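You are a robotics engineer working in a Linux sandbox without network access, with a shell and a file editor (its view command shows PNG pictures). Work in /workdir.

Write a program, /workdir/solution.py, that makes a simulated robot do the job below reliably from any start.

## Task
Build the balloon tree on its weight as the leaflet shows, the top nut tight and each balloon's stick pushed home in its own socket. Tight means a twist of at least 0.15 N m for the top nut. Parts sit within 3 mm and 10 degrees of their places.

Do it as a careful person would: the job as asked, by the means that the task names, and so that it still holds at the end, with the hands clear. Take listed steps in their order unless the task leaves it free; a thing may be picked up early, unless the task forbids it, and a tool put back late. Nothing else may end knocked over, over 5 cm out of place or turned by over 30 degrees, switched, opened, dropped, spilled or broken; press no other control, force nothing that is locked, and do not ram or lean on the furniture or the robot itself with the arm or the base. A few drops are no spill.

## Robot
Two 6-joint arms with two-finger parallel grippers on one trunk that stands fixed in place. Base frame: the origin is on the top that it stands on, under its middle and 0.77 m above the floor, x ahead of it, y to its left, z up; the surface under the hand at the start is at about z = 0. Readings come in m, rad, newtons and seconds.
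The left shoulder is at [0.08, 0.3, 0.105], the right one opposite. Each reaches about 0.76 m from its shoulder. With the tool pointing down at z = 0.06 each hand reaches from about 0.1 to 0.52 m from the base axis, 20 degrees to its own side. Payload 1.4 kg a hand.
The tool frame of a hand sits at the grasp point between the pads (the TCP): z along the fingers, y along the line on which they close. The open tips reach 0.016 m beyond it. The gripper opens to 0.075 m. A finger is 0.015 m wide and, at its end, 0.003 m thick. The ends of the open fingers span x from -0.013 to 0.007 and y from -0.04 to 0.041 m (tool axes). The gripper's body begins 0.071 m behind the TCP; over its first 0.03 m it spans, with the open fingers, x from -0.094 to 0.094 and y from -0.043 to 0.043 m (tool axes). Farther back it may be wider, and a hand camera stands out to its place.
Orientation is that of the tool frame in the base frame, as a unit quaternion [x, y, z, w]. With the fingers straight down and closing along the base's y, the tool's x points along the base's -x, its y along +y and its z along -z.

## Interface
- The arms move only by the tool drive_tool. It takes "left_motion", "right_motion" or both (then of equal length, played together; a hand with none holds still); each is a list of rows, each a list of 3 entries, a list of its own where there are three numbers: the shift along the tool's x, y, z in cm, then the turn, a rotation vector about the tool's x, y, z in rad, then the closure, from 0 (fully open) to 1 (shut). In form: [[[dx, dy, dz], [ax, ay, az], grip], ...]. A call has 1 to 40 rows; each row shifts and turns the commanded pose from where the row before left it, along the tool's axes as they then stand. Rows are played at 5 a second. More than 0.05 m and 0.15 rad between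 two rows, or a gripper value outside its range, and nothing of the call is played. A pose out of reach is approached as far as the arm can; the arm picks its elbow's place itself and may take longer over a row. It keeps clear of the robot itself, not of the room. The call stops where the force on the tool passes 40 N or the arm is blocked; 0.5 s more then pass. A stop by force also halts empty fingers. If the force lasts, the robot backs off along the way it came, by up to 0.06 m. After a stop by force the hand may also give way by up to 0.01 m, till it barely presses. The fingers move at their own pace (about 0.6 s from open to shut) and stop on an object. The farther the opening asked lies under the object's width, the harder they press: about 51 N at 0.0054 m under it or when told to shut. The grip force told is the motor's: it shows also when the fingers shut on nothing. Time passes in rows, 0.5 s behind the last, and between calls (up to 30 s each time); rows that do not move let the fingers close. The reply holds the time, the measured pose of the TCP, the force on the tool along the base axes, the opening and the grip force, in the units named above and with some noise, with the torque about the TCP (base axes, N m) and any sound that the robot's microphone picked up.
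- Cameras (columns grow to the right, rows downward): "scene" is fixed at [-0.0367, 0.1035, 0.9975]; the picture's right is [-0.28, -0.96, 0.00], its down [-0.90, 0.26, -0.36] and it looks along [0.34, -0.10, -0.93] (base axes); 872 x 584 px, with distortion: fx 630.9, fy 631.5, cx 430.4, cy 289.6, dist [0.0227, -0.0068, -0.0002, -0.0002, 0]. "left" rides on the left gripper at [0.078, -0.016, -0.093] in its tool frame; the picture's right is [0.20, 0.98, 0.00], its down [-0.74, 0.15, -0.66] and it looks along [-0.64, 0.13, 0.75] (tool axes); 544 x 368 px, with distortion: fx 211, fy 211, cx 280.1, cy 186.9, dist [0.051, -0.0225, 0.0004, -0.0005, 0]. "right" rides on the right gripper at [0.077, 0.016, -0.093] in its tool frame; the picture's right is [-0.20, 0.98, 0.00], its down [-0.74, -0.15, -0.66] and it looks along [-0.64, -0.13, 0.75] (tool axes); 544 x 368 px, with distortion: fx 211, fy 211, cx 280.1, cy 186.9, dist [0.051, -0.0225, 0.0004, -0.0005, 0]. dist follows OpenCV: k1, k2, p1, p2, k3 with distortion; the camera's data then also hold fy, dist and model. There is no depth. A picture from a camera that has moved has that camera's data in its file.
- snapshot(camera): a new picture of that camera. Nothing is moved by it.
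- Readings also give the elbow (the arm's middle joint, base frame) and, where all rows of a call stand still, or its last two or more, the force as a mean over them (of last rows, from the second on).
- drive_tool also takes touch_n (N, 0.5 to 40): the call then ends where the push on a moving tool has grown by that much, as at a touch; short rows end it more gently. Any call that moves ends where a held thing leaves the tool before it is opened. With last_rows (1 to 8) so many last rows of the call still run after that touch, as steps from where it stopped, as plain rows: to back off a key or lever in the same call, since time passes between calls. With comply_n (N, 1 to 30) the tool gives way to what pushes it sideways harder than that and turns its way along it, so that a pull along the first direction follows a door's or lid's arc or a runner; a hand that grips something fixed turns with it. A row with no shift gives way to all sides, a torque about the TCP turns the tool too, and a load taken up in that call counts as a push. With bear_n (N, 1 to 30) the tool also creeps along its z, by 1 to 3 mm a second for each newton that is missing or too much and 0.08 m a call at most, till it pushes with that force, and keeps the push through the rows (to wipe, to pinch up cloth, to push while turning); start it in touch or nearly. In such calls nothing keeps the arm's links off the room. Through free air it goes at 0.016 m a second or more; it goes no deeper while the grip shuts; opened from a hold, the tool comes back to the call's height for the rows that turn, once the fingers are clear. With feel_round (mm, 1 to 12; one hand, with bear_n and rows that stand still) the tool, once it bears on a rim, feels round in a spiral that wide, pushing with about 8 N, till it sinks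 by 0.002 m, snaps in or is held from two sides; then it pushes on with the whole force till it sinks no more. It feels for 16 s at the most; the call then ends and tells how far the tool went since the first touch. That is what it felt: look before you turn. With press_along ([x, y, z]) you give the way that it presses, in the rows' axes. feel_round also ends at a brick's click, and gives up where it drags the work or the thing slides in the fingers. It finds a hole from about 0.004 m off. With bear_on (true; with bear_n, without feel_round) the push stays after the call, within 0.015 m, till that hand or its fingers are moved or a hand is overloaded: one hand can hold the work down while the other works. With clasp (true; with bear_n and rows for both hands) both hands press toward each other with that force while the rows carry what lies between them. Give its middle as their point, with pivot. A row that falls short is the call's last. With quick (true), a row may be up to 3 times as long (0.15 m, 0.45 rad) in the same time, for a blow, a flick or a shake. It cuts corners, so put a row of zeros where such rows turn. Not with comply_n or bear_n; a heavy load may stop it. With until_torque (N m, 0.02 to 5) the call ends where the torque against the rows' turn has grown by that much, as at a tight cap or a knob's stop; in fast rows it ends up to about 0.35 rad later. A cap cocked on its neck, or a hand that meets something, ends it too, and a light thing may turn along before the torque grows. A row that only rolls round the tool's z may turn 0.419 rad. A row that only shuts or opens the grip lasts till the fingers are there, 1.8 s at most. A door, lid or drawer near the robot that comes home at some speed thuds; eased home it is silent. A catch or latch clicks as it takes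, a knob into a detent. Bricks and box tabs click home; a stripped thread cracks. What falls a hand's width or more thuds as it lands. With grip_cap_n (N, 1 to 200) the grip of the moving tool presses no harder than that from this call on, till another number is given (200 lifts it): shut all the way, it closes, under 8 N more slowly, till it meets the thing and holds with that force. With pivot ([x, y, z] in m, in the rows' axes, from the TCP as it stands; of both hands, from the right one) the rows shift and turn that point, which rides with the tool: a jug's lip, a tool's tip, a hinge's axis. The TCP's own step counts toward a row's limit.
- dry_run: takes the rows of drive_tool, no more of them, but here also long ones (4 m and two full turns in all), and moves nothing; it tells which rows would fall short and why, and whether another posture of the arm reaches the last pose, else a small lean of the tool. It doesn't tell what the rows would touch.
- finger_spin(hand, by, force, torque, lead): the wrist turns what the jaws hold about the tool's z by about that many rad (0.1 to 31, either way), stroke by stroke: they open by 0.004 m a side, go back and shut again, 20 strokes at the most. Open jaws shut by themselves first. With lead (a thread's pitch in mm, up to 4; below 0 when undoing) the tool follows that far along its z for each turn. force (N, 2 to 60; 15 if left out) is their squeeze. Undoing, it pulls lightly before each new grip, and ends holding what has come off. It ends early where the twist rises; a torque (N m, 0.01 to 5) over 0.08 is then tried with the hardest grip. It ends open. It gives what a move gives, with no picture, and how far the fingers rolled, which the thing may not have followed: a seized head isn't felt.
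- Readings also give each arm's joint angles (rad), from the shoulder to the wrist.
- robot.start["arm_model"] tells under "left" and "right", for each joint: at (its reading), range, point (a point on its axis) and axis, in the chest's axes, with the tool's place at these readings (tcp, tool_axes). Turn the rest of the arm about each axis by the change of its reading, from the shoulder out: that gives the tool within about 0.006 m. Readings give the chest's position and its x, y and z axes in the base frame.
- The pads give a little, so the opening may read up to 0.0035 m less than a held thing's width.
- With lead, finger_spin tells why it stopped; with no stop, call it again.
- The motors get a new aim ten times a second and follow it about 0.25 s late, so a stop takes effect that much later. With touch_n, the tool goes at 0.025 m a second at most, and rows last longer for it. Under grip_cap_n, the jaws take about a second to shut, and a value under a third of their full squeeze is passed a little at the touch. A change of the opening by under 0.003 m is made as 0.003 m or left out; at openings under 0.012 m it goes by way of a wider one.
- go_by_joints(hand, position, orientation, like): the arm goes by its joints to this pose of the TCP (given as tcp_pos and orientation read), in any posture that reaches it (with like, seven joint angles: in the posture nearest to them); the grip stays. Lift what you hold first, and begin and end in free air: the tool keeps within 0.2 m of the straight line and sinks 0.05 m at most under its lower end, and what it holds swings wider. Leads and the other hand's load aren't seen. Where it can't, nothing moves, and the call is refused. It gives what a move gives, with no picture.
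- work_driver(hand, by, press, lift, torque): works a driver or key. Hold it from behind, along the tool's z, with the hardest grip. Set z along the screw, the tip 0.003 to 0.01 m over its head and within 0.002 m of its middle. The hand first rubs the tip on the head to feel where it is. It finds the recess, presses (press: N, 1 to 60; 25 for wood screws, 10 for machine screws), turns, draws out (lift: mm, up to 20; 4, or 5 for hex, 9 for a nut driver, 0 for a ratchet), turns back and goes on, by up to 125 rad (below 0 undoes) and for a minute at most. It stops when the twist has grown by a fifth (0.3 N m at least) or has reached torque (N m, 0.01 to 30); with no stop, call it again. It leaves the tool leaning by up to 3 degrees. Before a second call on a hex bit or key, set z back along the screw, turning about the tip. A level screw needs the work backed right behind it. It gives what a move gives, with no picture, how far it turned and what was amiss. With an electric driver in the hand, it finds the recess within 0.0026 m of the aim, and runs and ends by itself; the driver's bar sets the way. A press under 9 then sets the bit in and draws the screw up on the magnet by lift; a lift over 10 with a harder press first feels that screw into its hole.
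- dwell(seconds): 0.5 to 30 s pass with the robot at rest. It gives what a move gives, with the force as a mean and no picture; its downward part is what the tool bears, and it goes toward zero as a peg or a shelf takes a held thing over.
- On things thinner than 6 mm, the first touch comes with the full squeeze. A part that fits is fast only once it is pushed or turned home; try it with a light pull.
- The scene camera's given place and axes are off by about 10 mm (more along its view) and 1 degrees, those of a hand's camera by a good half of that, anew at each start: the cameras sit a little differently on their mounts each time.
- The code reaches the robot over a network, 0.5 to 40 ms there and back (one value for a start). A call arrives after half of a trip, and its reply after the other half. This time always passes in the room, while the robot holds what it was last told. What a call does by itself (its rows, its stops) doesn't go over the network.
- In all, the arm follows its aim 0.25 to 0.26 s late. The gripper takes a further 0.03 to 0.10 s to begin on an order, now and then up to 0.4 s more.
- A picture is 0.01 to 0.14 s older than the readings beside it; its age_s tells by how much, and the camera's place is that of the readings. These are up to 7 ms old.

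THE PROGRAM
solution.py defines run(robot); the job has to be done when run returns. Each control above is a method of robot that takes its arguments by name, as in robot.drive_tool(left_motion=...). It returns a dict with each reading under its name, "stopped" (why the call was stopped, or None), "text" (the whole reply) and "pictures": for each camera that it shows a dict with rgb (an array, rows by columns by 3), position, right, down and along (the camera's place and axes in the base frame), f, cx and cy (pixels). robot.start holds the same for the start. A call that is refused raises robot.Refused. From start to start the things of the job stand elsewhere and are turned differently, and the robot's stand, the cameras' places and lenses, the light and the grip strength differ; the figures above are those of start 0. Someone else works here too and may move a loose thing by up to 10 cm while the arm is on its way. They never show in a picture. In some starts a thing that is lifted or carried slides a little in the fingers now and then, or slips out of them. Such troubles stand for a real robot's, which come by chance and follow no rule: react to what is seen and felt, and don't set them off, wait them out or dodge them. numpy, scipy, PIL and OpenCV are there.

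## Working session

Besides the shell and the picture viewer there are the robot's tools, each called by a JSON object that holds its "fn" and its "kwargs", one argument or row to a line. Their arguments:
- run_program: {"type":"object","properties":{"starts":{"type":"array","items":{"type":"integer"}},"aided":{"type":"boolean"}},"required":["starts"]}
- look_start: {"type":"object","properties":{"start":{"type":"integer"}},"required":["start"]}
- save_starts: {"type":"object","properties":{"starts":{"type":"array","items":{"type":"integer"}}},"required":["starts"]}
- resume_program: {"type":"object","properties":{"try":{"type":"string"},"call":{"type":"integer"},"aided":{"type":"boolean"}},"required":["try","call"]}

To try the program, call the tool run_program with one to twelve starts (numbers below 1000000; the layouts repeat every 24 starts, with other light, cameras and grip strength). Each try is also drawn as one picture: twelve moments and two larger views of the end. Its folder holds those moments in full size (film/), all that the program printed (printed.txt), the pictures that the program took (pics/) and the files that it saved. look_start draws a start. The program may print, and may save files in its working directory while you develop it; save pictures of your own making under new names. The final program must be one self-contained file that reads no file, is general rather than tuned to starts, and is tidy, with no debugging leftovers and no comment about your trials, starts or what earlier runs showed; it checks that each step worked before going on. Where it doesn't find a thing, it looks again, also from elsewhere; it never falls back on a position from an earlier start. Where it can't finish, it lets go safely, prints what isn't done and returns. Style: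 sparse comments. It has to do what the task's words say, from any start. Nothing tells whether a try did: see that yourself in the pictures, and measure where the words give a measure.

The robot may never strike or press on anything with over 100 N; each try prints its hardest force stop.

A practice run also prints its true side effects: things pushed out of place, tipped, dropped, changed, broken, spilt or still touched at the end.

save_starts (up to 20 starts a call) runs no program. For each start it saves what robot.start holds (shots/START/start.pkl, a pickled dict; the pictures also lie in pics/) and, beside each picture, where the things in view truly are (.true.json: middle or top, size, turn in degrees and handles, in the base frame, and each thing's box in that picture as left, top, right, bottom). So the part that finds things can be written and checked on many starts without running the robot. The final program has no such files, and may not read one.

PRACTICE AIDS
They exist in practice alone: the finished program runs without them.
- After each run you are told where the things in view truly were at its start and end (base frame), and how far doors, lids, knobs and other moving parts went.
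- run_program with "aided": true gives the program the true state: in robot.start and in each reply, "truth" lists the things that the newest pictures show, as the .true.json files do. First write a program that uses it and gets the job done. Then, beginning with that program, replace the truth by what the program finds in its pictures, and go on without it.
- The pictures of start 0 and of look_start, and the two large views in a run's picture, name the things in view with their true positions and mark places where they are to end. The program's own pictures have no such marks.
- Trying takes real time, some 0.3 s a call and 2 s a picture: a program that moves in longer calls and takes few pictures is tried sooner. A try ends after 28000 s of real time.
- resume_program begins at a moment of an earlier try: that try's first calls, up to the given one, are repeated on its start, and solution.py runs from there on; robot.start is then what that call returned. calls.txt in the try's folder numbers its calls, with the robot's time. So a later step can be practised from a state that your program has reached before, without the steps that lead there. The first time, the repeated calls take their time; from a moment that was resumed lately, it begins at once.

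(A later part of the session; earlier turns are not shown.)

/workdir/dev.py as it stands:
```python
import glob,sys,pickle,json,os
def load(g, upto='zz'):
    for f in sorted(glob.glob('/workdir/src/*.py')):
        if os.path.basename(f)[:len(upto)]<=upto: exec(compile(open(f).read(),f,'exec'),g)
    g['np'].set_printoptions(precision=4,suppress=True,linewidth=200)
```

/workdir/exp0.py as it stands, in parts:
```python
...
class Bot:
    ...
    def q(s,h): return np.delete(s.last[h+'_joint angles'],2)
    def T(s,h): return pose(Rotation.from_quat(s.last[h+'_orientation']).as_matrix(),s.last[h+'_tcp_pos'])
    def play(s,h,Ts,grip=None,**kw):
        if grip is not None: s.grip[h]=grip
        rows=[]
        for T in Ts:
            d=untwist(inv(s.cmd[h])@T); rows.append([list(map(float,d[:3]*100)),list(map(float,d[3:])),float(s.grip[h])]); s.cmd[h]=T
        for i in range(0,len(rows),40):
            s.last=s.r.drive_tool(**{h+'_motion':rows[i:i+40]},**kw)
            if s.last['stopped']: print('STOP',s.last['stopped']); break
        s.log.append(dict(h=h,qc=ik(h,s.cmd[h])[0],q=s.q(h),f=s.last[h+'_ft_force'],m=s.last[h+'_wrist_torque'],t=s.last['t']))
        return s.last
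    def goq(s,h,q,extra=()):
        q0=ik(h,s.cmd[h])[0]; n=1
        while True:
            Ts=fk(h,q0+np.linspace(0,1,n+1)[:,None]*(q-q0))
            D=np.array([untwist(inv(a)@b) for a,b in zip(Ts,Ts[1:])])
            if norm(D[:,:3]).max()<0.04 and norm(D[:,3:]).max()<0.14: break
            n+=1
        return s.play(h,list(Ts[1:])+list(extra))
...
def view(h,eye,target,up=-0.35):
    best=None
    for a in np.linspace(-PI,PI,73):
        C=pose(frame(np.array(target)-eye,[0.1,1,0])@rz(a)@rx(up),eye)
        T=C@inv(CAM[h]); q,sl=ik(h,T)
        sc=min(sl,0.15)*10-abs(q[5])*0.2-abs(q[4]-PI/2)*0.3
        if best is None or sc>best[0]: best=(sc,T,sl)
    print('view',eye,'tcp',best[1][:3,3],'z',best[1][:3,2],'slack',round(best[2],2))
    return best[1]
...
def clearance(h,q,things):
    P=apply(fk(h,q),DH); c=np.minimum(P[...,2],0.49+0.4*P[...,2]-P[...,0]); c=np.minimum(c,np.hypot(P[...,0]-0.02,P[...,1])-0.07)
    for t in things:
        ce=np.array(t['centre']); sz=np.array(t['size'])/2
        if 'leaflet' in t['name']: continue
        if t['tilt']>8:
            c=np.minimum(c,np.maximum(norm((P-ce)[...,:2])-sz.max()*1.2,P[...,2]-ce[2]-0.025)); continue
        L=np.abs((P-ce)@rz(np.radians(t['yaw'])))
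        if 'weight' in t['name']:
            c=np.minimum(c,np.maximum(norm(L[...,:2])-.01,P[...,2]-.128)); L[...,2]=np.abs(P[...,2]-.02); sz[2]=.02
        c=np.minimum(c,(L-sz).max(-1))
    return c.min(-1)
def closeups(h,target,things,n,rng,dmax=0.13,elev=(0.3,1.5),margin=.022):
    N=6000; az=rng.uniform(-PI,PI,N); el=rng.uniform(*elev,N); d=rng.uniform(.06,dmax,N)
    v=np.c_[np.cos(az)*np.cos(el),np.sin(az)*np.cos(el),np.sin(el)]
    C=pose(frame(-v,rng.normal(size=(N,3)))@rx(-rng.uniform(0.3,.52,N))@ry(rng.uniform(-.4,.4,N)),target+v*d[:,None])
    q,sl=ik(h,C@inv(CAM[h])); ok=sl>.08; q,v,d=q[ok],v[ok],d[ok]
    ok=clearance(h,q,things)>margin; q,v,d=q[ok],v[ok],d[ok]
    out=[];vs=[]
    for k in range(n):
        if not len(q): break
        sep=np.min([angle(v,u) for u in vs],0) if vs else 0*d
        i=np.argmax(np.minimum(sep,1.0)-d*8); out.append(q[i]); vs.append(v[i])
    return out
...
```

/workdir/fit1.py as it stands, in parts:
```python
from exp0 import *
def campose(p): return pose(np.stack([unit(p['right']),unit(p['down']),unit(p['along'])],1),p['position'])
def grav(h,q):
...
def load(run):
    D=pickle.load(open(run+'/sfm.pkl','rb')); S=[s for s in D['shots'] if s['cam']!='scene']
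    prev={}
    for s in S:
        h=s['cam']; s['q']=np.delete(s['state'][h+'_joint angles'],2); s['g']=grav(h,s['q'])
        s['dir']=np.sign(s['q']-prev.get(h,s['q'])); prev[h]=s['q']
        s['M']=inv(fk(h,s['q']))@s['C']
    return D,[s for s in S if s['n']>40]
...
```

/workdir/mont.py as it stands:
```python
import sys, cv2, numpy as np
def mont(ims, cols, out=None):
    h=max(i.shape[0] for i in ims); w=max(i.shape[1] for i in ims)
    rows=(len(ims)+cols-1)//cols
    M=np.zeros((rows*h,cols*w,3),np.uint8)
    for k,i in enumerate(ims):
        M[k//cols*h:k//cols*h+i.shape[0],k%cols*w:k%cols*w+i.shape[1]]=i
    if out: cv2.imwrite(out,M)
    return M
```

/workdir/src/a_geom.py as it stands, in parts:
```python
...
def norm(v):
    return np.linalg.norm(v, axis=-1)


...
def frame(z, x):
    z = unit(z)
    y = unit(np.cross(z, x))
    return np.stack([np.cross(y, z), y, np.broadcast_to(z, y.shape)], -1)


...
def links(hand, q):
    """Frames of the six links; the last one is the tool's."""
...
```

View /workdir/v/a.png

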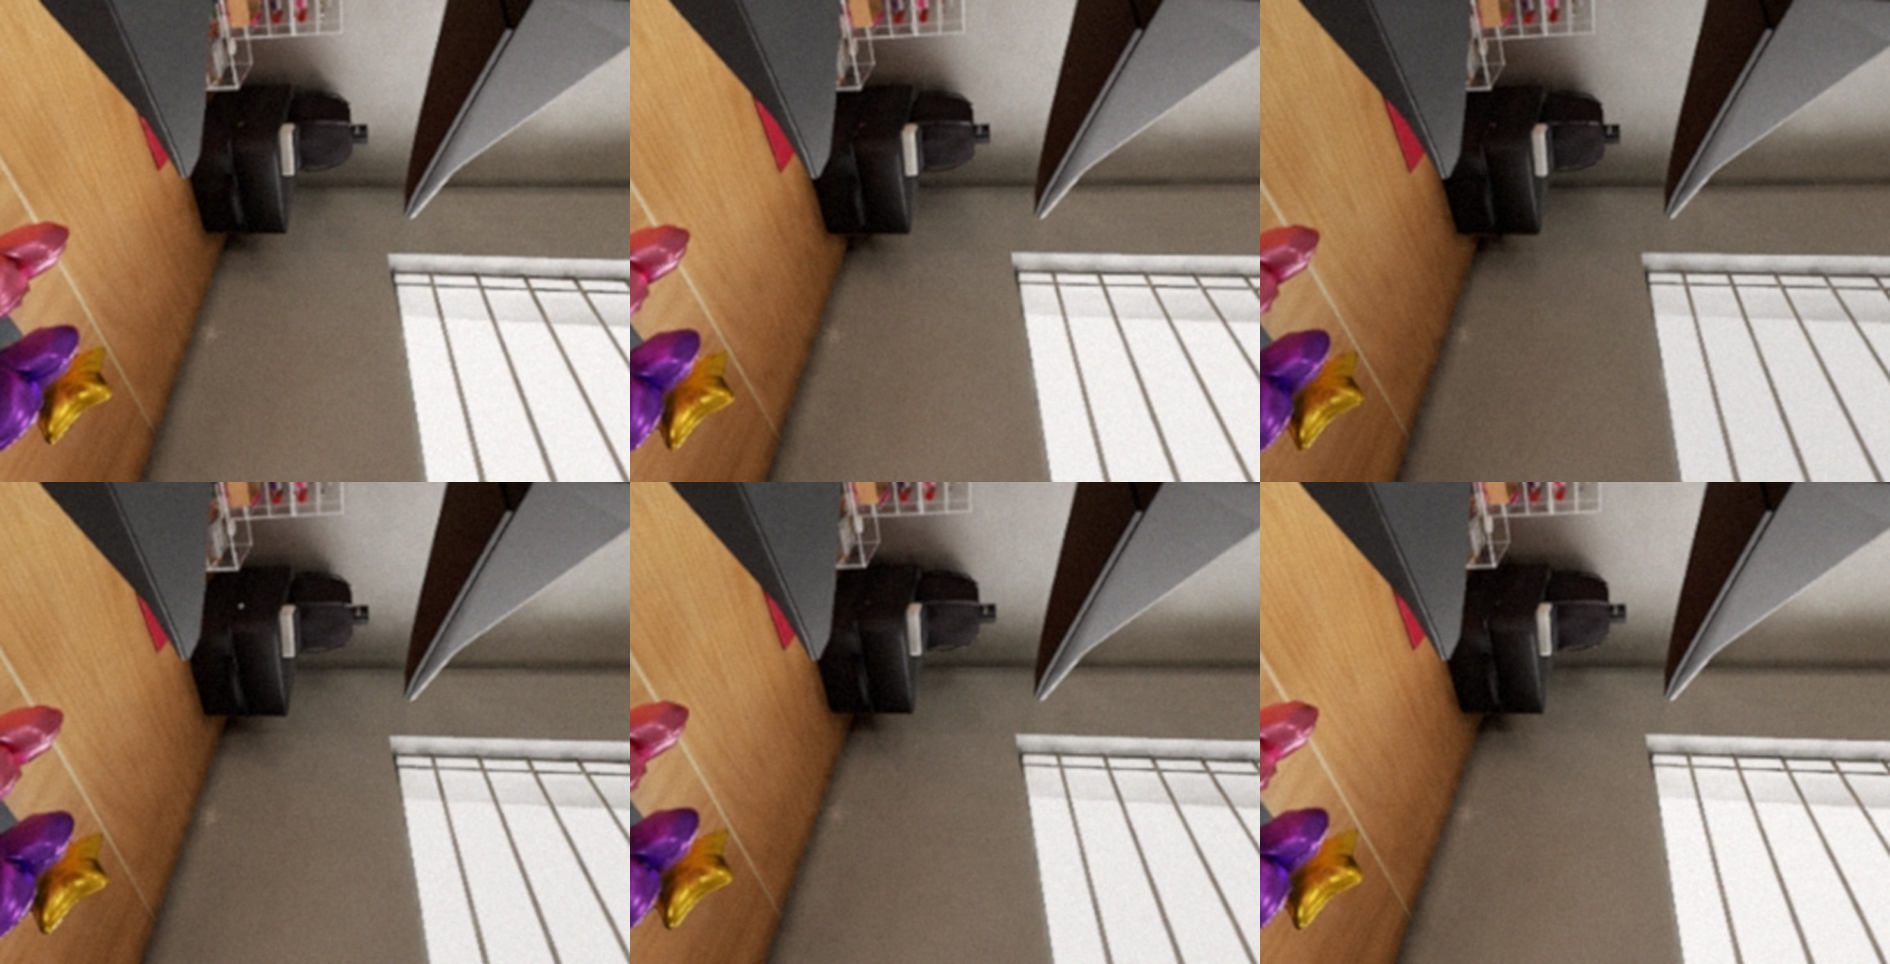

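View /workdir/v/b.png

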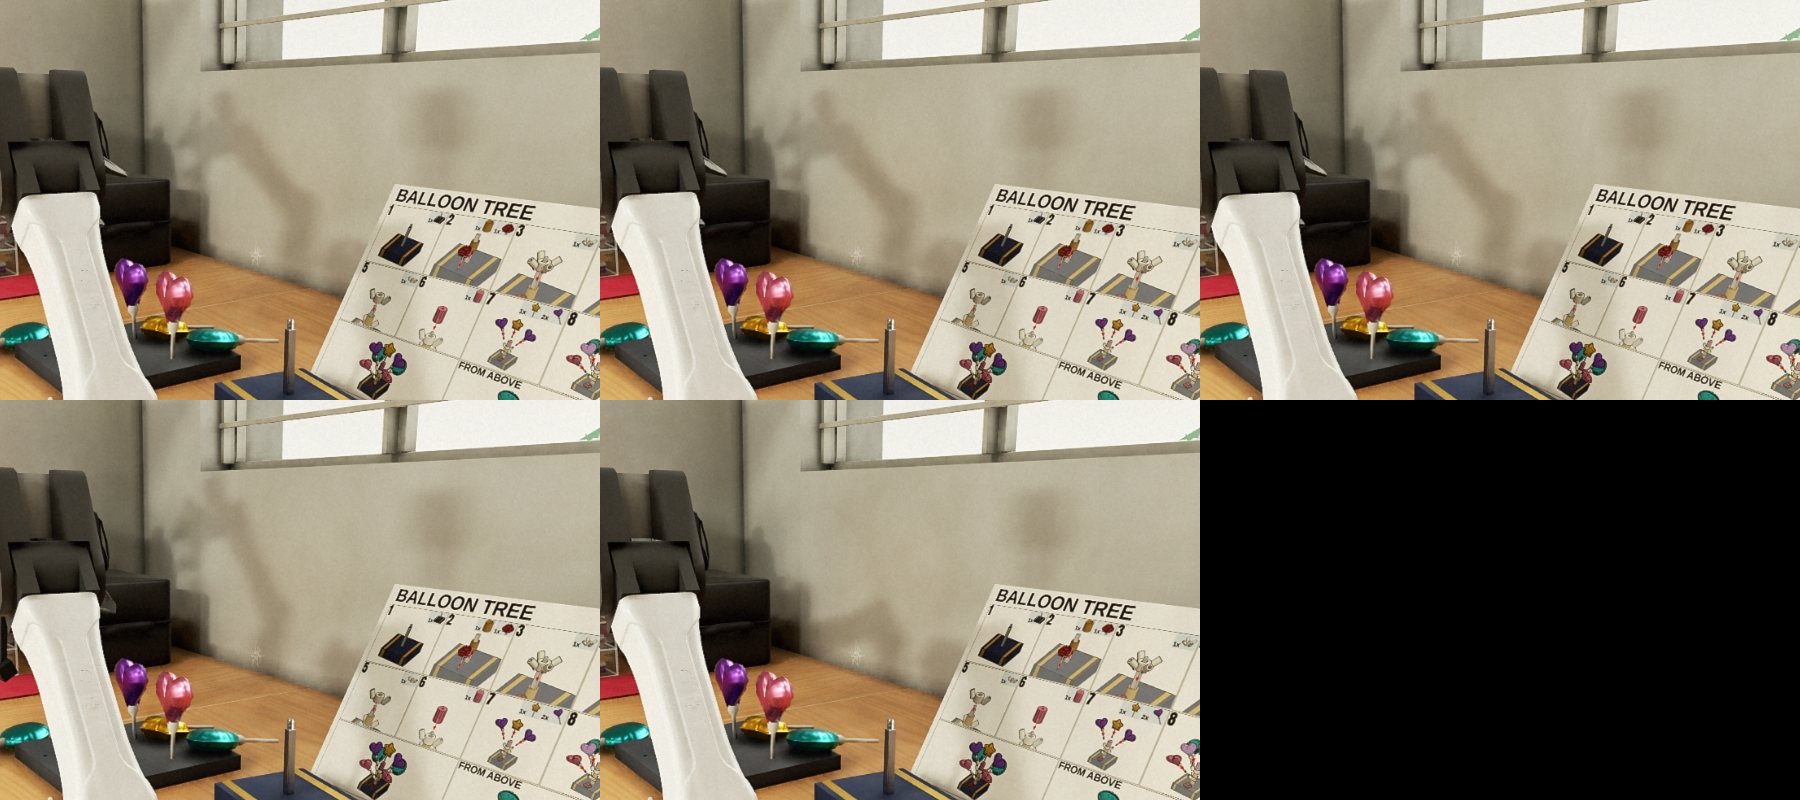

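```bash
cd /workdir; python3 -c "
from exp0 import *
for run in ['007_start23','007_start9','006_start13']:
  D=pickle.load(open(f'runs/{run}/data.pkl','rb'))
  print(run,' '.join('%s%.3f'%(l['h'][0],np.abs(l['q']-l['qc']).max()) for l in D['log']))
D=pickle.load(open(f'runs/007_start23/data.pkl','rb'))
L=D['log']
for i,l in enumerate(L):
  if np.abs(l['q']-l['qc']).max()>.08:
    for m in L[i-2:i+3]: print(m['h'],m['t'],m['qc'],m['q']-m['qc'])
    break
"
```

```text
007_start23 l0.016 l0.031 l0.034 r0.016 r0.031 r0.026 r0.024 r0.022 r0.021 r0.016 r0.025 r0.020 r0.019 r0.017 r0.021 r0.019 r0.048 r0.037 r0.024 r0.037 r0.020 r0.026 r0.020 r0.054 r0.029 r0.020 r0.042 r0.030 r0.024 r0.020 r0.022 r0.021 r0.046 r0.018 r0.061 r0.020 r0.041 r0.017 r0.040 r0.018 r0.041 r0.018 r0.036 r0.020 r0.040 r0.018 r0.022 r0.036 r0.019 r0.027 r0.017 r0.045 r0.019 r0.024 r0.017 r0.029 r0.024 r0.028 r0.024 r0.056 r0.022 r0.024 r0.062 r0.018 r0.076 r0.023 r0.044 r0.017 r0.013 r0.024 r0.021 r0.021 r0.021 r0.021 r0.021 r0.021 r0.034 l0.019 l0.013 l0.023 l0.017 l0.022 l0.026 l0.022 l0.020 l0.038 l0.021 l0.046 l0.033 l0.019 l0.021 l0.017 l0.020 l3.191 l1.848 l1.850 l1.850 l1.850 l1.625 l1.493 l1.226 l1.226 l1.228 l1.228 l1.228 l1.228 l1.505 r0.020 r0.016 l2.568 r0.016 l2.563 r0.014 l2.563 l2.139 r0.017 l2.579 r0.015 l2.579 l2.146
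007_start9 l0.020 l0.024 l0.023 r0.014 r0.026 r0.020 r0.019 r0.017 r0.018 r0.020 r0.022 r0.014 r0.027 r0.024 r0.020 r0.023 r0.037 r0.038 r0.013 r0.034 r0.034 r0.033 r3.375 r1.207 r1.053 r1.022 r1.123 r1.353 r1.254 r1.175 r1.444 r2.011 r1.849 r2.356 r3.890 r1.758 r2.706 r2.149 r1.596 r1.998 r1.948 r1.375 r2.357 r2.872 r2.161 r1.768 r2.077 r2.895 r2.895 r2.895 r2.895 r1.738 r1.874 r2.112 r1.853 r2.001 r1.841 r2.165 r1.844 r1.680 r1.344 r1.346 r1.346 r1.346 r1.344 r1.344 r1.600 l0.350 l0.263 l0.376 l0.329 l0.413 l0.232 l0.336 l0.311 l0.394 l0.358 l0.449 l0.471 l0.373 l0.295 l0.285 l0.316 l0.321 l0.515 l0.323 l3.862 l1.233 l1.191 l1.179 l0.874 l1.371 l1.372 l1.453 l1.453 l1.029 l1.400 l1.400 l1.400 l1.400 l1.400 l1.400 l1.085 r1.206 r1.760 l1.812 r1.197 l1.812 r1.197 l1.812 l2.243 r1.197 l2.140 r1.196 l2.141 l2.260
006_start13 l0.029 l0.029 l0.022 r0.019 r0.021 r0.030 r0.034 r0.015 r0.017 r0.016 r0.017 r0.034 r0.041 r0.020 r0.014 r0.019 r0.031 r0.025 r0.019 r0.032 r0.013 r0.030 r0.015 r0.017 r0.025 r0.020 r0.016 r0.014 r0.027 r0.020 r0.015 r0.032 r0.012 r0.020 r0.019 r0.018 r0.023 r0.016 r0.033 r0.015 r0.020 r0.018 r0.031 l0.016 l0.023 l0.015 l0.024 l0.023 l0.013 l0.019 l0.018 l0.017 l0.021 l0.017 l0.017 l0.016 l0.033 l0.014 l0.023 l0.041 l0.017 l0.019 l0.019 l0.023 l0.015 l0.027 l0.012 l0.021 l0.016 l0.013 l0.022 l0.022 l0.023 l0.034 l0.020 l0.029 l0.038 l0.013 l0.023 l0.037
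left 216.0 [-0.6036  0.3318  1.8104  1.4487  1.2135  1.0468] [-0.0054 -0.0138  0.0166 -0.0157 -0.0145 -0.0118]
left 217.9 [-1.0107 -0.0205  2.3511  1.359   0.9731  1.0534] [ 0.0067  0.0115 -0.0091  0.013   0.0199  0.0096]
left 224.7 [ 2.9    -0.2868  1.3344  4.0036  2.0867 -2.699 ] [-3.153  -0.5462 -0.0554 -3.1906 -1.0637  3.165 ]
left 227.7 [ 1.0678  0.3189  1.5727  1.4039  1.651  -0.0917] [-1.8478 -1.3699 -0.2827  0.1001 -0.469   1.3207]
left 228.8 [ 1.0678  0.3189  1.5727  1.4039  1.651  -0.0917] [-1.8498 -1.3699 -0.2827  0.1001 -0.466   1.3257]
```

```bash
cd /workdir
cat > crop.py <<'E'
from exp0 import *
from mont import *
def crops(run,tags,half=0.035,out=312,maxn=99,st=None):
    D=pickle.load(open(run+'/data.pkl','rb')); res=[]
    for i,s in enumerate(D['shots']):
        if not any(t in s['tag'] for t in tags) or not s['truth']: continue
        p=s['pic']; best=None
        for t in s['truth']:
            if t['name']!=s['tag']: continue
            d=np.array(t['centre'])-p['position']+([0,0,.04] if 'weight' in t['name'] else 0)
            if best is None or norm(d)<norm(best): best=d
        if best is None or norm(best)>.22: continue
        R=frame(best,np.cross(best,EZ)); Rc=np.stack([p['right'],p['down'],p['along']],1); f=out/2/(half/norm(best))
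        K=np.array([[p['f'],0,p['cx']],[0,p['f'],p['cy']],[0,0,1]])
        m=cv2.initUndistortRectifyMap(K,p['dist'],R.T@Rc,np.array([[f,0,out/2],[0,f,out/2],[0,0,1]]),(out,out),cv2.CV_32FC1)
        im=cv2.remap(p['rgb'][...,::-1],*m,cv2.INTER_CUBIC); cv2.putText(im,run[-2:]+':%d'%i,(2,12),0,.45,(0,255,0)); res.append(im)
    return res[:maxn]
E
python3 -c "
from crop import *
for run in ['007_start5','007_start8']:
  D=pickle.load(open(f'runs/{run}/data.pkl','rb'))
  print(run,''.join(l['h'][0] if np.abs(l['q']-l['qc']).max()<.1 else 'X' for l in D['log']))
I=crops('runs/007_start23',['hub','nut','bow','sleeve'],.04)+crops('runs/007_start8',['nut','bow'],.035)
print(len(I));mont(I[:30],6,'v/a.png')
"
```

```text
007_start5 lllrrrrrrrrrrrrrrrrrrrrrrrrrrrrrrrrrrrrrXXXXXXXXXXXXXXXXXXXXXXXXXXXXXXllllllllllllllllllXXXXXXXXXXXXXXXXXXXXXXXXXXXXX
007_start8 lllrrrrrrrrrrrrrrrrrrrrrrrrrrrrXXXXXXXXXXXXXXXXXXXXXXXXXXXXXXXXXXXXXXXXXXXXlllllllllllXXXXXXXXXXXXXXXXXXXXXXXXXXX
22
```

View /workdir/v/a.png

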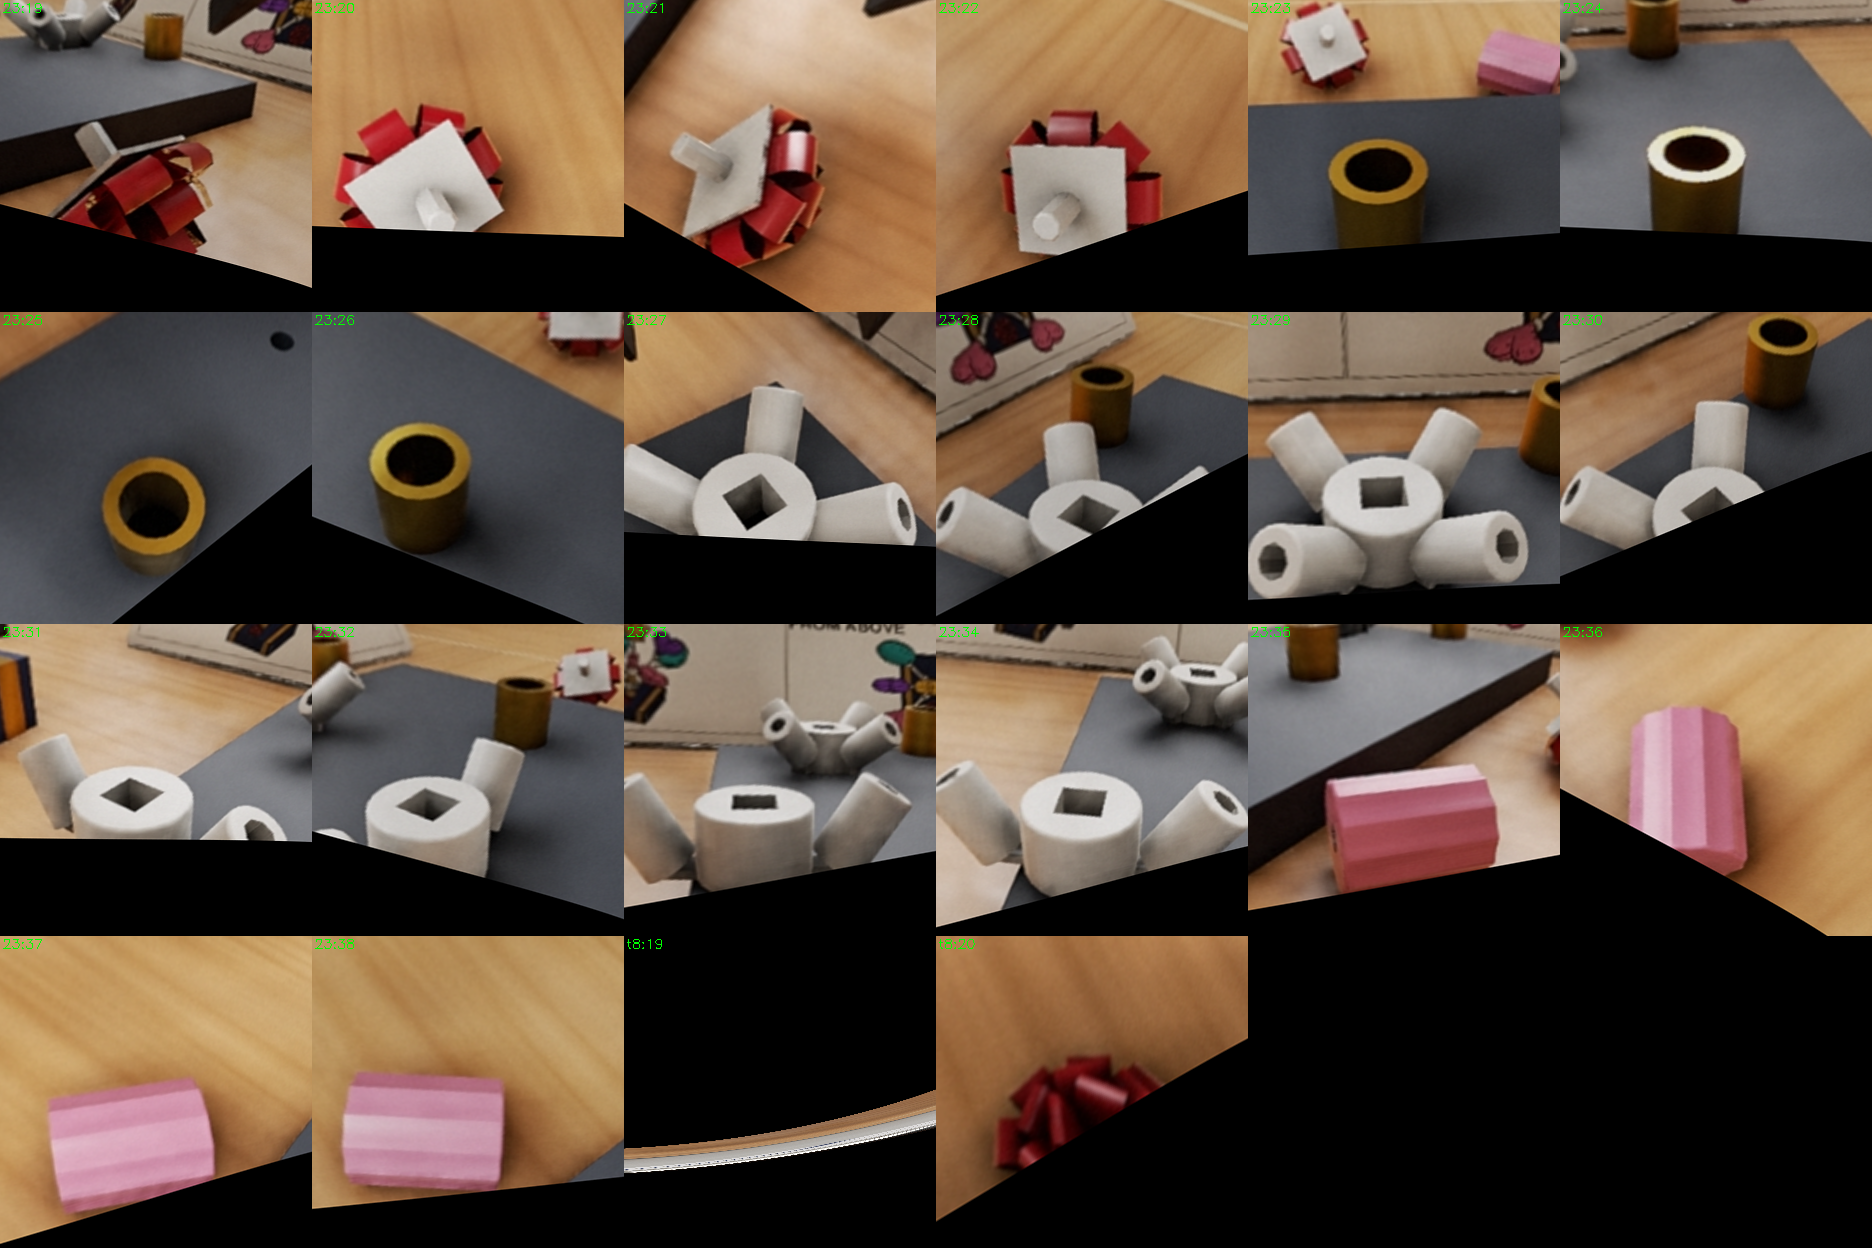

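```bash
cd /workdir; python3 -c "
from exp0 import *
for run in ['007_start5','007_start8','007_start9']:
  L=pickle.load(open(f'runs/{run}/data.pkl','rb'))['log']
  for h in('right','left'):
    M=[l for l in L if l['h']==h]
    for i,l in enumerate(M):
      if np.abs(l['q']-l['qc']).max()>.1:
        for m in M[i-1:i+1]: print(run,m['h'],m['t'],m['qc'],m['q'],links(h,m['q'])[4][:3,3])
        break
"
```

```text
007_start5 right 101.5 [ 0.0984 -0.3901  2.4909  0.6536  1.8791  0.6159] [ 0.106 -0.401  2.487  0.637  1.864  0.607] [ 0.2487 -0.2799  0.2119]
007_start5 right 103.0 [-0.322  -0.6102  2.6081  0.5971  1.1266 -0.3366] [-0.147 -0.522  2.553  0.637  1.452  0.07 ] [ 0.2265 -0.3246  0.2129]
007_start5 left 221.1 [-1.1854 -0.314   2.355   1.1905  1.2614  0.9545] [-1.176 -0.307  2.346  1.178  1.271  0.979] [0.1294 0.4665 0.2258]
007_start5 left 224.4 [-1.971  -0.4103  2.6286  1.4432  1.1406  1.2677] [-1.497 -0.346  2.452  1.279  1.223  1.065] [0.0714 0.4536 0.2082]
007_start8 right 80.8 [-0.0714 -0.6269  1.9733  0.4269  1.2307  0.1511] [-0.052 -0.618  1.993  0.433  1.251  0.168] [ 0.2274 -0.3087  0.4093]
007_start8 right 82.9 [-0.5377 -1.0786  2.781   0.5817  1.0771 -0.16  ] [-0.422 -0.977  2.604  0.527  1.133 -0.073] [ 0.1612 -0.3454  0.2581]
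007_start8 left 180.0 [-0.1231 -0.1345  1.4192  1.2604  1.5014 -0.1018] [-0.115 -0.117  1.431  1.285  1.517 -0.12 ] [0.3075 0.3286 0.4241]
007_start8 left 186.5 [-1.441  -0.5797  2.5957  1.4546  1.2343  1.2391] [-1.189 -0.496  2.367  1.408  1.299  0.988] [0.1107 0.4262 0.2488]
007_start9 right 45.4 [ 0.7554 -0.3541  2.2868  0.8065  2.1856  1.839 ] [ 0.75  -0.372  2.32   0.782  2.175  1.824] [ 0.2089 -0.1613  0.2487]
007_start9 right 49.0 [-2.2825 -0.2621  1.8186 -2.267   1.1617 -2.3239] [ 1.023 -1.051  1.906  0.422  2.199  1.051] [ 0.0637 -0.2939  0.4636]
007_start9 left 3.4 [-0.1231 -0.1345  1.4192  1.2604  1.5014 -0.1018] [-0.117 -0.126  1.4    1.243  1.524 -0.08 ] [0.3051 0.3288 0.4359]
007_start9 left 133.9 [ 0.9292 -0.2601  1.7719  1.1018  1.8097  0.9846] [ 0.623 -0.218  1.663  1.171  1.702  0.635] [0.2513 0.1626 0.389 ]
```

```bash
cd /workdir; python3 - <<'E'
s=open('exp0.py').read()
s=s.replace("""            if s.last['stopped']: print('STOP',s.last['stopped']); break
""","""            odd=s.odd()
            if s.last['stopped'] or odd: print(s.last['t'],'STOP',s.last['stopped'],odd)
            if s.last['stopped'] or np.abs(ik(h,s.cmd[h])[0]-s.q(h)).max()>.15 and i+40>=len(rows): s.cmd[h]=fk(h,s.q(h)); break
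""")
s=s.replace("    def goq(","""    def odd(s):
        std=('tcp_pos','orientation','ft_force','wrist_torque','finger_gap','grip_force','joint angles','elbow','mean force','chest','joints allow')
        return [l for l in s.last['text'].split('\\n') if not l.startswith('t:') and not any(k in l.split(':')[0] for k in std)]
    def goq(""")
s=s.replace("    return c.min(-1)\n","""    W=links(h,q)[4][...,:3,3]-[.06,.3 if h=='left' else -.3,0]; a=q[...,0]*(-1 if h=='left' else 1)
    rad=W[...,0]*np.cos(a)+W[...,1]*np.sin(a)
    return np.where((rad>.16)&(q[...,2]<2.35),c.min(-1),-1)
""")
s=s.replace("rx(-rng.uniform(0.3,.52,N))","rx(-rng.uniform(0.15,.33,N))").replace("N=6000;","N=12000;")
s=s.replace("        best=(sc","        best=(sc").replace("    print('view',eye","    0 and print('view',eye")
open('exp0.py','w').write(s)
E
sed -i 's/^            b.goq(h,q,\[fk(h,q)\]\*2); b.snap(h,.cal.)/            travel(b,h,q,things,rng) and b.snap(h,"cal")/' solution.py; grep -n cal solution.py
```

```text
16:            travel(b,h,q,things,rng) and b.snap(h,"cal")
```

{"fn": "run_program", "kwargs": {
  "starts": [23,5,8],
  "aided": true
}}

```text
start 23: the program ran to its end; ended at 162 s after 121 calls; force stops 0; side effects: none; picture: runs/008_start23/film.png
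truly, at the start (base frame, m): balloon weight middle [0.258, -0.026, 0.064], turned 9.0 degrees; pegged bow middle [0.316, -0.401, 0.018], turned -53.0 degrees; spacer sleeve middle [0.299, -0.287, 0.03], turned -138.0 degrees; four-socket hub middle [0.38, -0.231, 0.032], turned -90.0 degrees; spacer sleeve middle [0.414, -0.289, 0.03], turned 45.0 degrees; two-socket hub middle [0.275, -0.198, 0.03], turned 90.0 degrees; pink heart balloon middle [0.271, 0.267, 0.073], turned -90.0 degrees; pink heart balloon middle [0.343, 0.124, 0.073], turned -90.0 degrees; teal round balloon middle [0.165, 0.172, 0.034], turned 81.0 degrees; teal round balloon middle [0.417, 0.16, 0.076], turned -90.0 degrees; purple heart balloon middle [0.2, 0.123, 0.073], turned -92.0 degrees; purple heart balloon middle [0.343, 0.233, 0.073], turned -90.0 degrees; gold star balloon middle [0.42, 0.267, 0.07], turned -90.0 degrees; top nut middle [0.228, -0.383, 0.013], turned -130.0 degrees; hub board middle [0.305, -0.268, 0.009], turned -90.0 degrees; balloon block middle [0.31, 0.196, 0.011], turned -90.0 degrees
truly, at the end (base frame, m): balloon weight middle [0.258, -0.026, 0.064], turned 9.0 degrees; pegged bow middle [0.316, -0.401, 0.018], turned -53.0 degrees; spacer sleeve middle [0.299, -0.287, 0.03], turned -138.0 degrees; four-socket hub middle [0.38, -0.231, 0.032], turned -90.0 degrees; spacer sleeve middle [0.414, -0.289, 0.03], turned 45.0 degrees; two-socket hub middle [0.275, -0.198, 0.03], turned 90.0 degrees; pink heart balloon middle [0.343, 0.124, 0.073], turned -90.0 degrees; teal round balloon middle [0.165, 0.172, 0.034], turned 81.0 degrees; purple heart balloon middle [0.2, 0.123, 0.073], turned -92.0 degrees; gold star balloon middle [0.42, 0.267, 0.07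], turned -90.0 degrees; top nut middle [0.228, -0.383, 0.013], turned -130.0 degrees; balloon tree leaflet middle [0.575, -0.224, 0.133], turned -90.0 degrees; hub board middle [0.305, -0.268, 0.009], turned -90.0 degrees; balloon block middle [0.31, 0.196, 0.011], turned -90.0 degrees

start 5: the program ran to its end; ended at 165 s after 115 calls; force stops 0; side effects: none; picture: runs/008_start5/film.png
truly, at the start (base frame, m): balloon weight middle [0.338, 0.057, 0.064], turned 14.0 degrees; pegged bow middle [0.245, -0.195, 0.025], turned -89.0 degrees; spacer sleeve middle [0.237, -0.275, 0.012], turned -51.0 degrees; four-socket hub middle [0.393, -0.11, 0.032], turned -89.0 degrees; spacer sleeve middle [0.392, -0.22, 0.03], turned 57.0 degrees; two-socket hub middle [0.303, -0.145, 0.031], turned 100.0 degrees; pink heart balloon middle [0.28, 0.368, 0.073], turned -91.0 degrees; pink heart balloon middle [0.347, 0.226, 0.073], turned -81.0 degrees; teal round balloon middle [0.207, 0.333, 0.076], turned -91.0 degrees; teal round balloon middle [0.422, 0.254, 0.076], turned -91.0 degrees; purple heart balloon middle [0.176, 0.154, 0.011], turned 2.0 degrees; purple heart balloon middle [0.35, 0.33, 0.073], turned -90.0 degrees; gold star balloon middle [0.425, 0.364, 0.07], turned -91.0 degrees; top nut middle [0.238, -0.113, 0.035], turned -89.0 degrees; balloon block middle [0.316, 0.294, 0.011], turned -91.0 degrees; hub board middle [0.319, -0.148, 0.009], turned -89.0 degrees
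truly, at the end (base frame, m): balloon weight middle [0.338, 0.057, 0.064], turned 14.0 degrees; pegged bow middle [0.245, -0.195, 0.025], turned -89.0 degrees; spacer sleeve middle [0.237, -0.275, 0.012], turned -51.0 degrees; four-socket hub middle [0.393, -0.11, 0.032], turned -89.0 degrees; two-socket hub middle [0.303, -0.145, 0.031], turned 100.0 degrees; pink heart balloon middle [0.35, 0.22, 0.073], turned -77.0 degrees; teal round balloon middle [0.207, 0.333, 0.076], turned -91.0 degrees; teal round balloon middle [0.422, 0.254, 0.076], turned -91.0 degrees; purple heart balloon middle [0.176, 0.154, 0.011], turned 2.0 degrees; purple heart balloon middle [0.35, 0.33, 0.073], turned -90.0 degrees; gold star balloon middle [0.425, 0.364, 0.07], turned -91.0 degrees; top nut middle [0.238, -0.113, 0.035], turned -89.0 degrees; hub board middle [0.319, -0.148, 0.009], turned -89.0 degrees; balloon tree leaflet middle [0.601, -0.091, 0.133], turned -102.0 degrees

start 8: the program ran to its end; ended at 163 s after 126 calls; force stops 0; side effects: none; picture: runs/008_start8/film.png
truly, at the start (base frame, m): balloon weight middle [0.247, 0.006, 0.064], turned -15.0 degrees; pegged bow middle [0.229, -0.328, 0.02], turned -70.0 degrees; spacer sleeve middle [0.226, -0.168, 0.03], turned 140.0 degrees; four-socket hub middle [0.382, -0.162, 0.032], turned -87.0 degrees; spacer sleeve middle [0.374, -0.043, 0.012], turned -32.0 degrees; two-socket hub middle [0.316, -0.276, 0.031], turned -142.0 degrees; pink heart balloon middle [0.271, 0.299, 0.073], turned -84.0 degrees; pink heart balloon middle [0.34, 0.158, 0.073], turned -90.0 degrees; teal round balloon middle [0.196, 0.264, 0.076], turned -90.0 degrees; teal round balloon middle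 [0.485, -0.1, 0.012], turned 1.0 degrees; purple heart balloon middle [0.196, 0.156, 0.073], turned -90.0 degrees; purple heart balloon middle [0.339, 0.266, 0.073], turned -90.0 degrees; gold star balloon middle [0.418, 0.23, 0.034], turned 17.0 degrees; top nut middle [0.229, -0.247, 0.031], turned 6.0 degrees; balloon block middle [0.306, 0.229, 0.011], turned -90.0 degrees; hub board middle [0.309, -0.203, 0.009], turned -87.0 degrees
truly, at the end (base frame, m): balloon weight middle [0.247, 0.006, 0.064], turned -15.0 degrees; pegged bow middle [0.229, -0.328, 0.02], turned -70.0 degrees; spacer sleeve middle [0.226, -0.168, 0.03], turned 140.0 degrees; four-socket hub middle [0.382, -0.162, 0.032], turned -87.0 degrees; spacer sleeve middle [0.374, -0.043, 0.012], turned -32.0 degrees; two-socket hub middle [0.316, -0.276, 0.031], turned -142.0 degrees; pink heart balloon middle [0.34, 0.158, 0.073], turned -90.0 degrees; teal round balloon middle [0.196, 0.264, 0.076], turned -90.0 degrees; teal round balloon middle [0.485, -0.1, 0.012], turned 1.0 degrees; purple heart balloon middle [0.196, 0.156, 0.073], turned -90.0 degrees; purple heart balloon middle [0.339, 0.266, 0.073], turned -90.0 degrees; gold star balloon middle [0.418, 0.23, 0.034], turned 17.0 degrees; top nut middle [0.229, -0.247, 0.031], turned 6.0 degrees; hub board middle [0.309, -0.203, 0.009], turned -87.0 degrees; balloon tree leaflet middle [0.649, -0.068, 0.133], turned -103.0 degrees; balloon block middle [0.306, 0.229, 0.011], turned -90.0 degrees
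```

```bash
cd /workdir; python3 -c "
from crop import *
D=pickle.load(open('runs/008_start23/data.pkl','rb'))
print([s['tag'][:6] for s in D['shots']])
S=[s for s in D['shots'] if s['tag']=='mutual' and s['cam']=='left']
mont([cv2.resize(s['pic']['rgb'][::-1,::-1,::-1][110:,130:430],None,fx=2.1,fy=2.1,interpolation=cv2.INTER_CUBIC) for s in S[:6]],3,'v/a.png')
I=sum([crops('runs/008_start%d'%k,['hub','nut','bow','sleeve','weight'],.04) for k in(23,5,8)],[])+sum([crops('runs/008_start%d'%k,['round','heart','star'],.08) for k in(23,5,8)],[])
print(len(I));mont(I[:30],6,'v/b.png')
"
```

```text
['', 'cal', 'cal', 'cal', 'cal', 'cal', 'cal', 'cal', 'cal', 'cal', 'cal', 'balloo', 'balloo', 'balloo', 'balloo', 'balloo', 'balloo', 'balloo', 'balloo', 'finger', 'finger', 'finger', 'finger', 'finger', 'cal', 'cal', 'cal', 'cal', 'cal', 'cal', 'cal', 'cal', 'finger', 'finger', 'finger', 'finger', 'finger', 'mutual', 'mutual', 'mutual', 'mutual', 'mutual', 'mutual', 'mutual', 'mutual', 'mutual', 'mutual', 'mutual', 'mutual']
28
```

View /workdir/v/a.png

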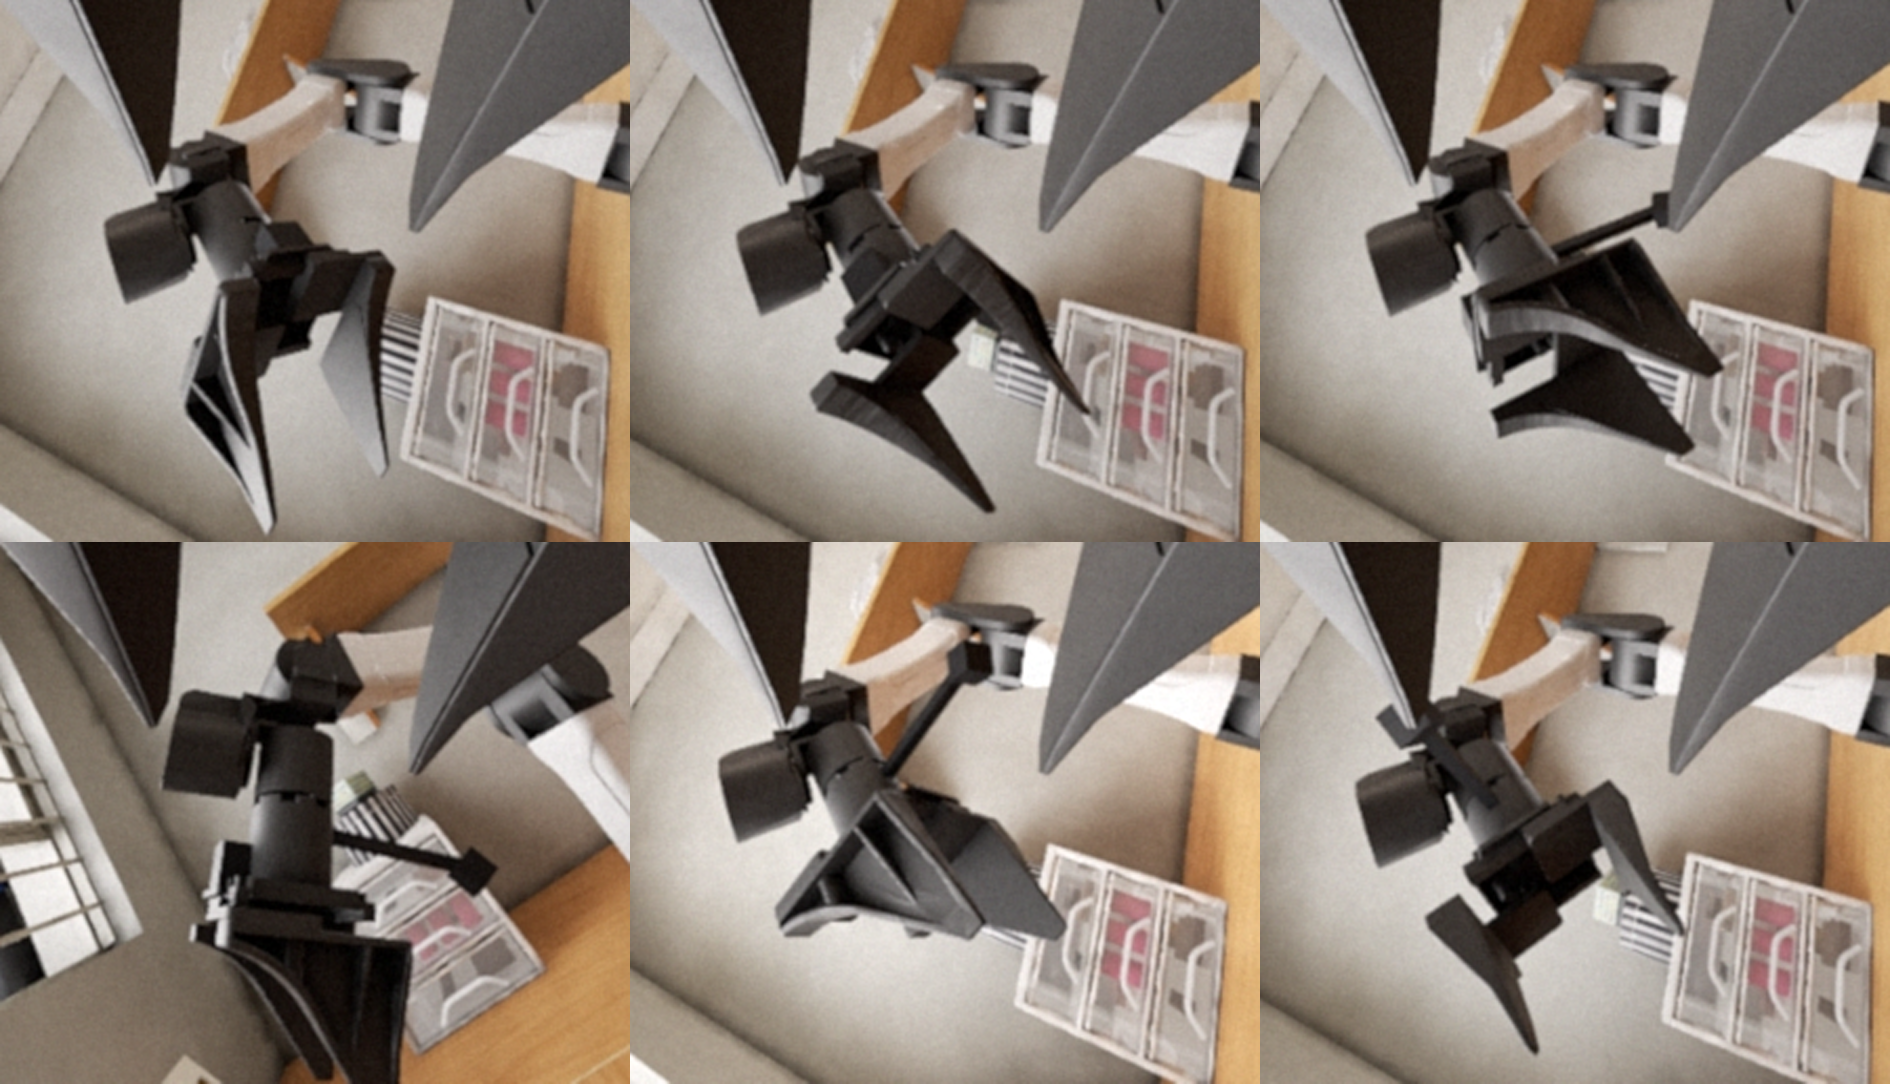

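```bash
cd /workdir; python3 -c "
from crop import *
D=pickle.load(open('runs/008_start8/data.pkl','rb'))
S=[s for s in D['shots'] if s['tag']=='fingers' and s['cam']=='right']
def und(p): return cv2.undistort(p['rgb'][...,::-1],np.array([[p['f'],0,p['cx']],[0,p['f'],p['cy']],[0,0,1]]),p['dist'])
g=lambda im:(255*(im/255.)**.6).astype(np.uint8)
print([s['state']['right_finger_gap'] for s in S])
a=cv2.resize(g(und(S[0]['pic']))[130:,80:500],None,fx=4,fy=4,interpolation=cv2.INTER_CUBIC)
cv2.imwrite('v/a.png',a)
I=crops('runs/008_start23',['weight'],.085,470)
mont(I[:8],4,'v/b.png')
"
```

```text
[0.075, 0.0499, 0.026, 0.0, 0.0747]
```

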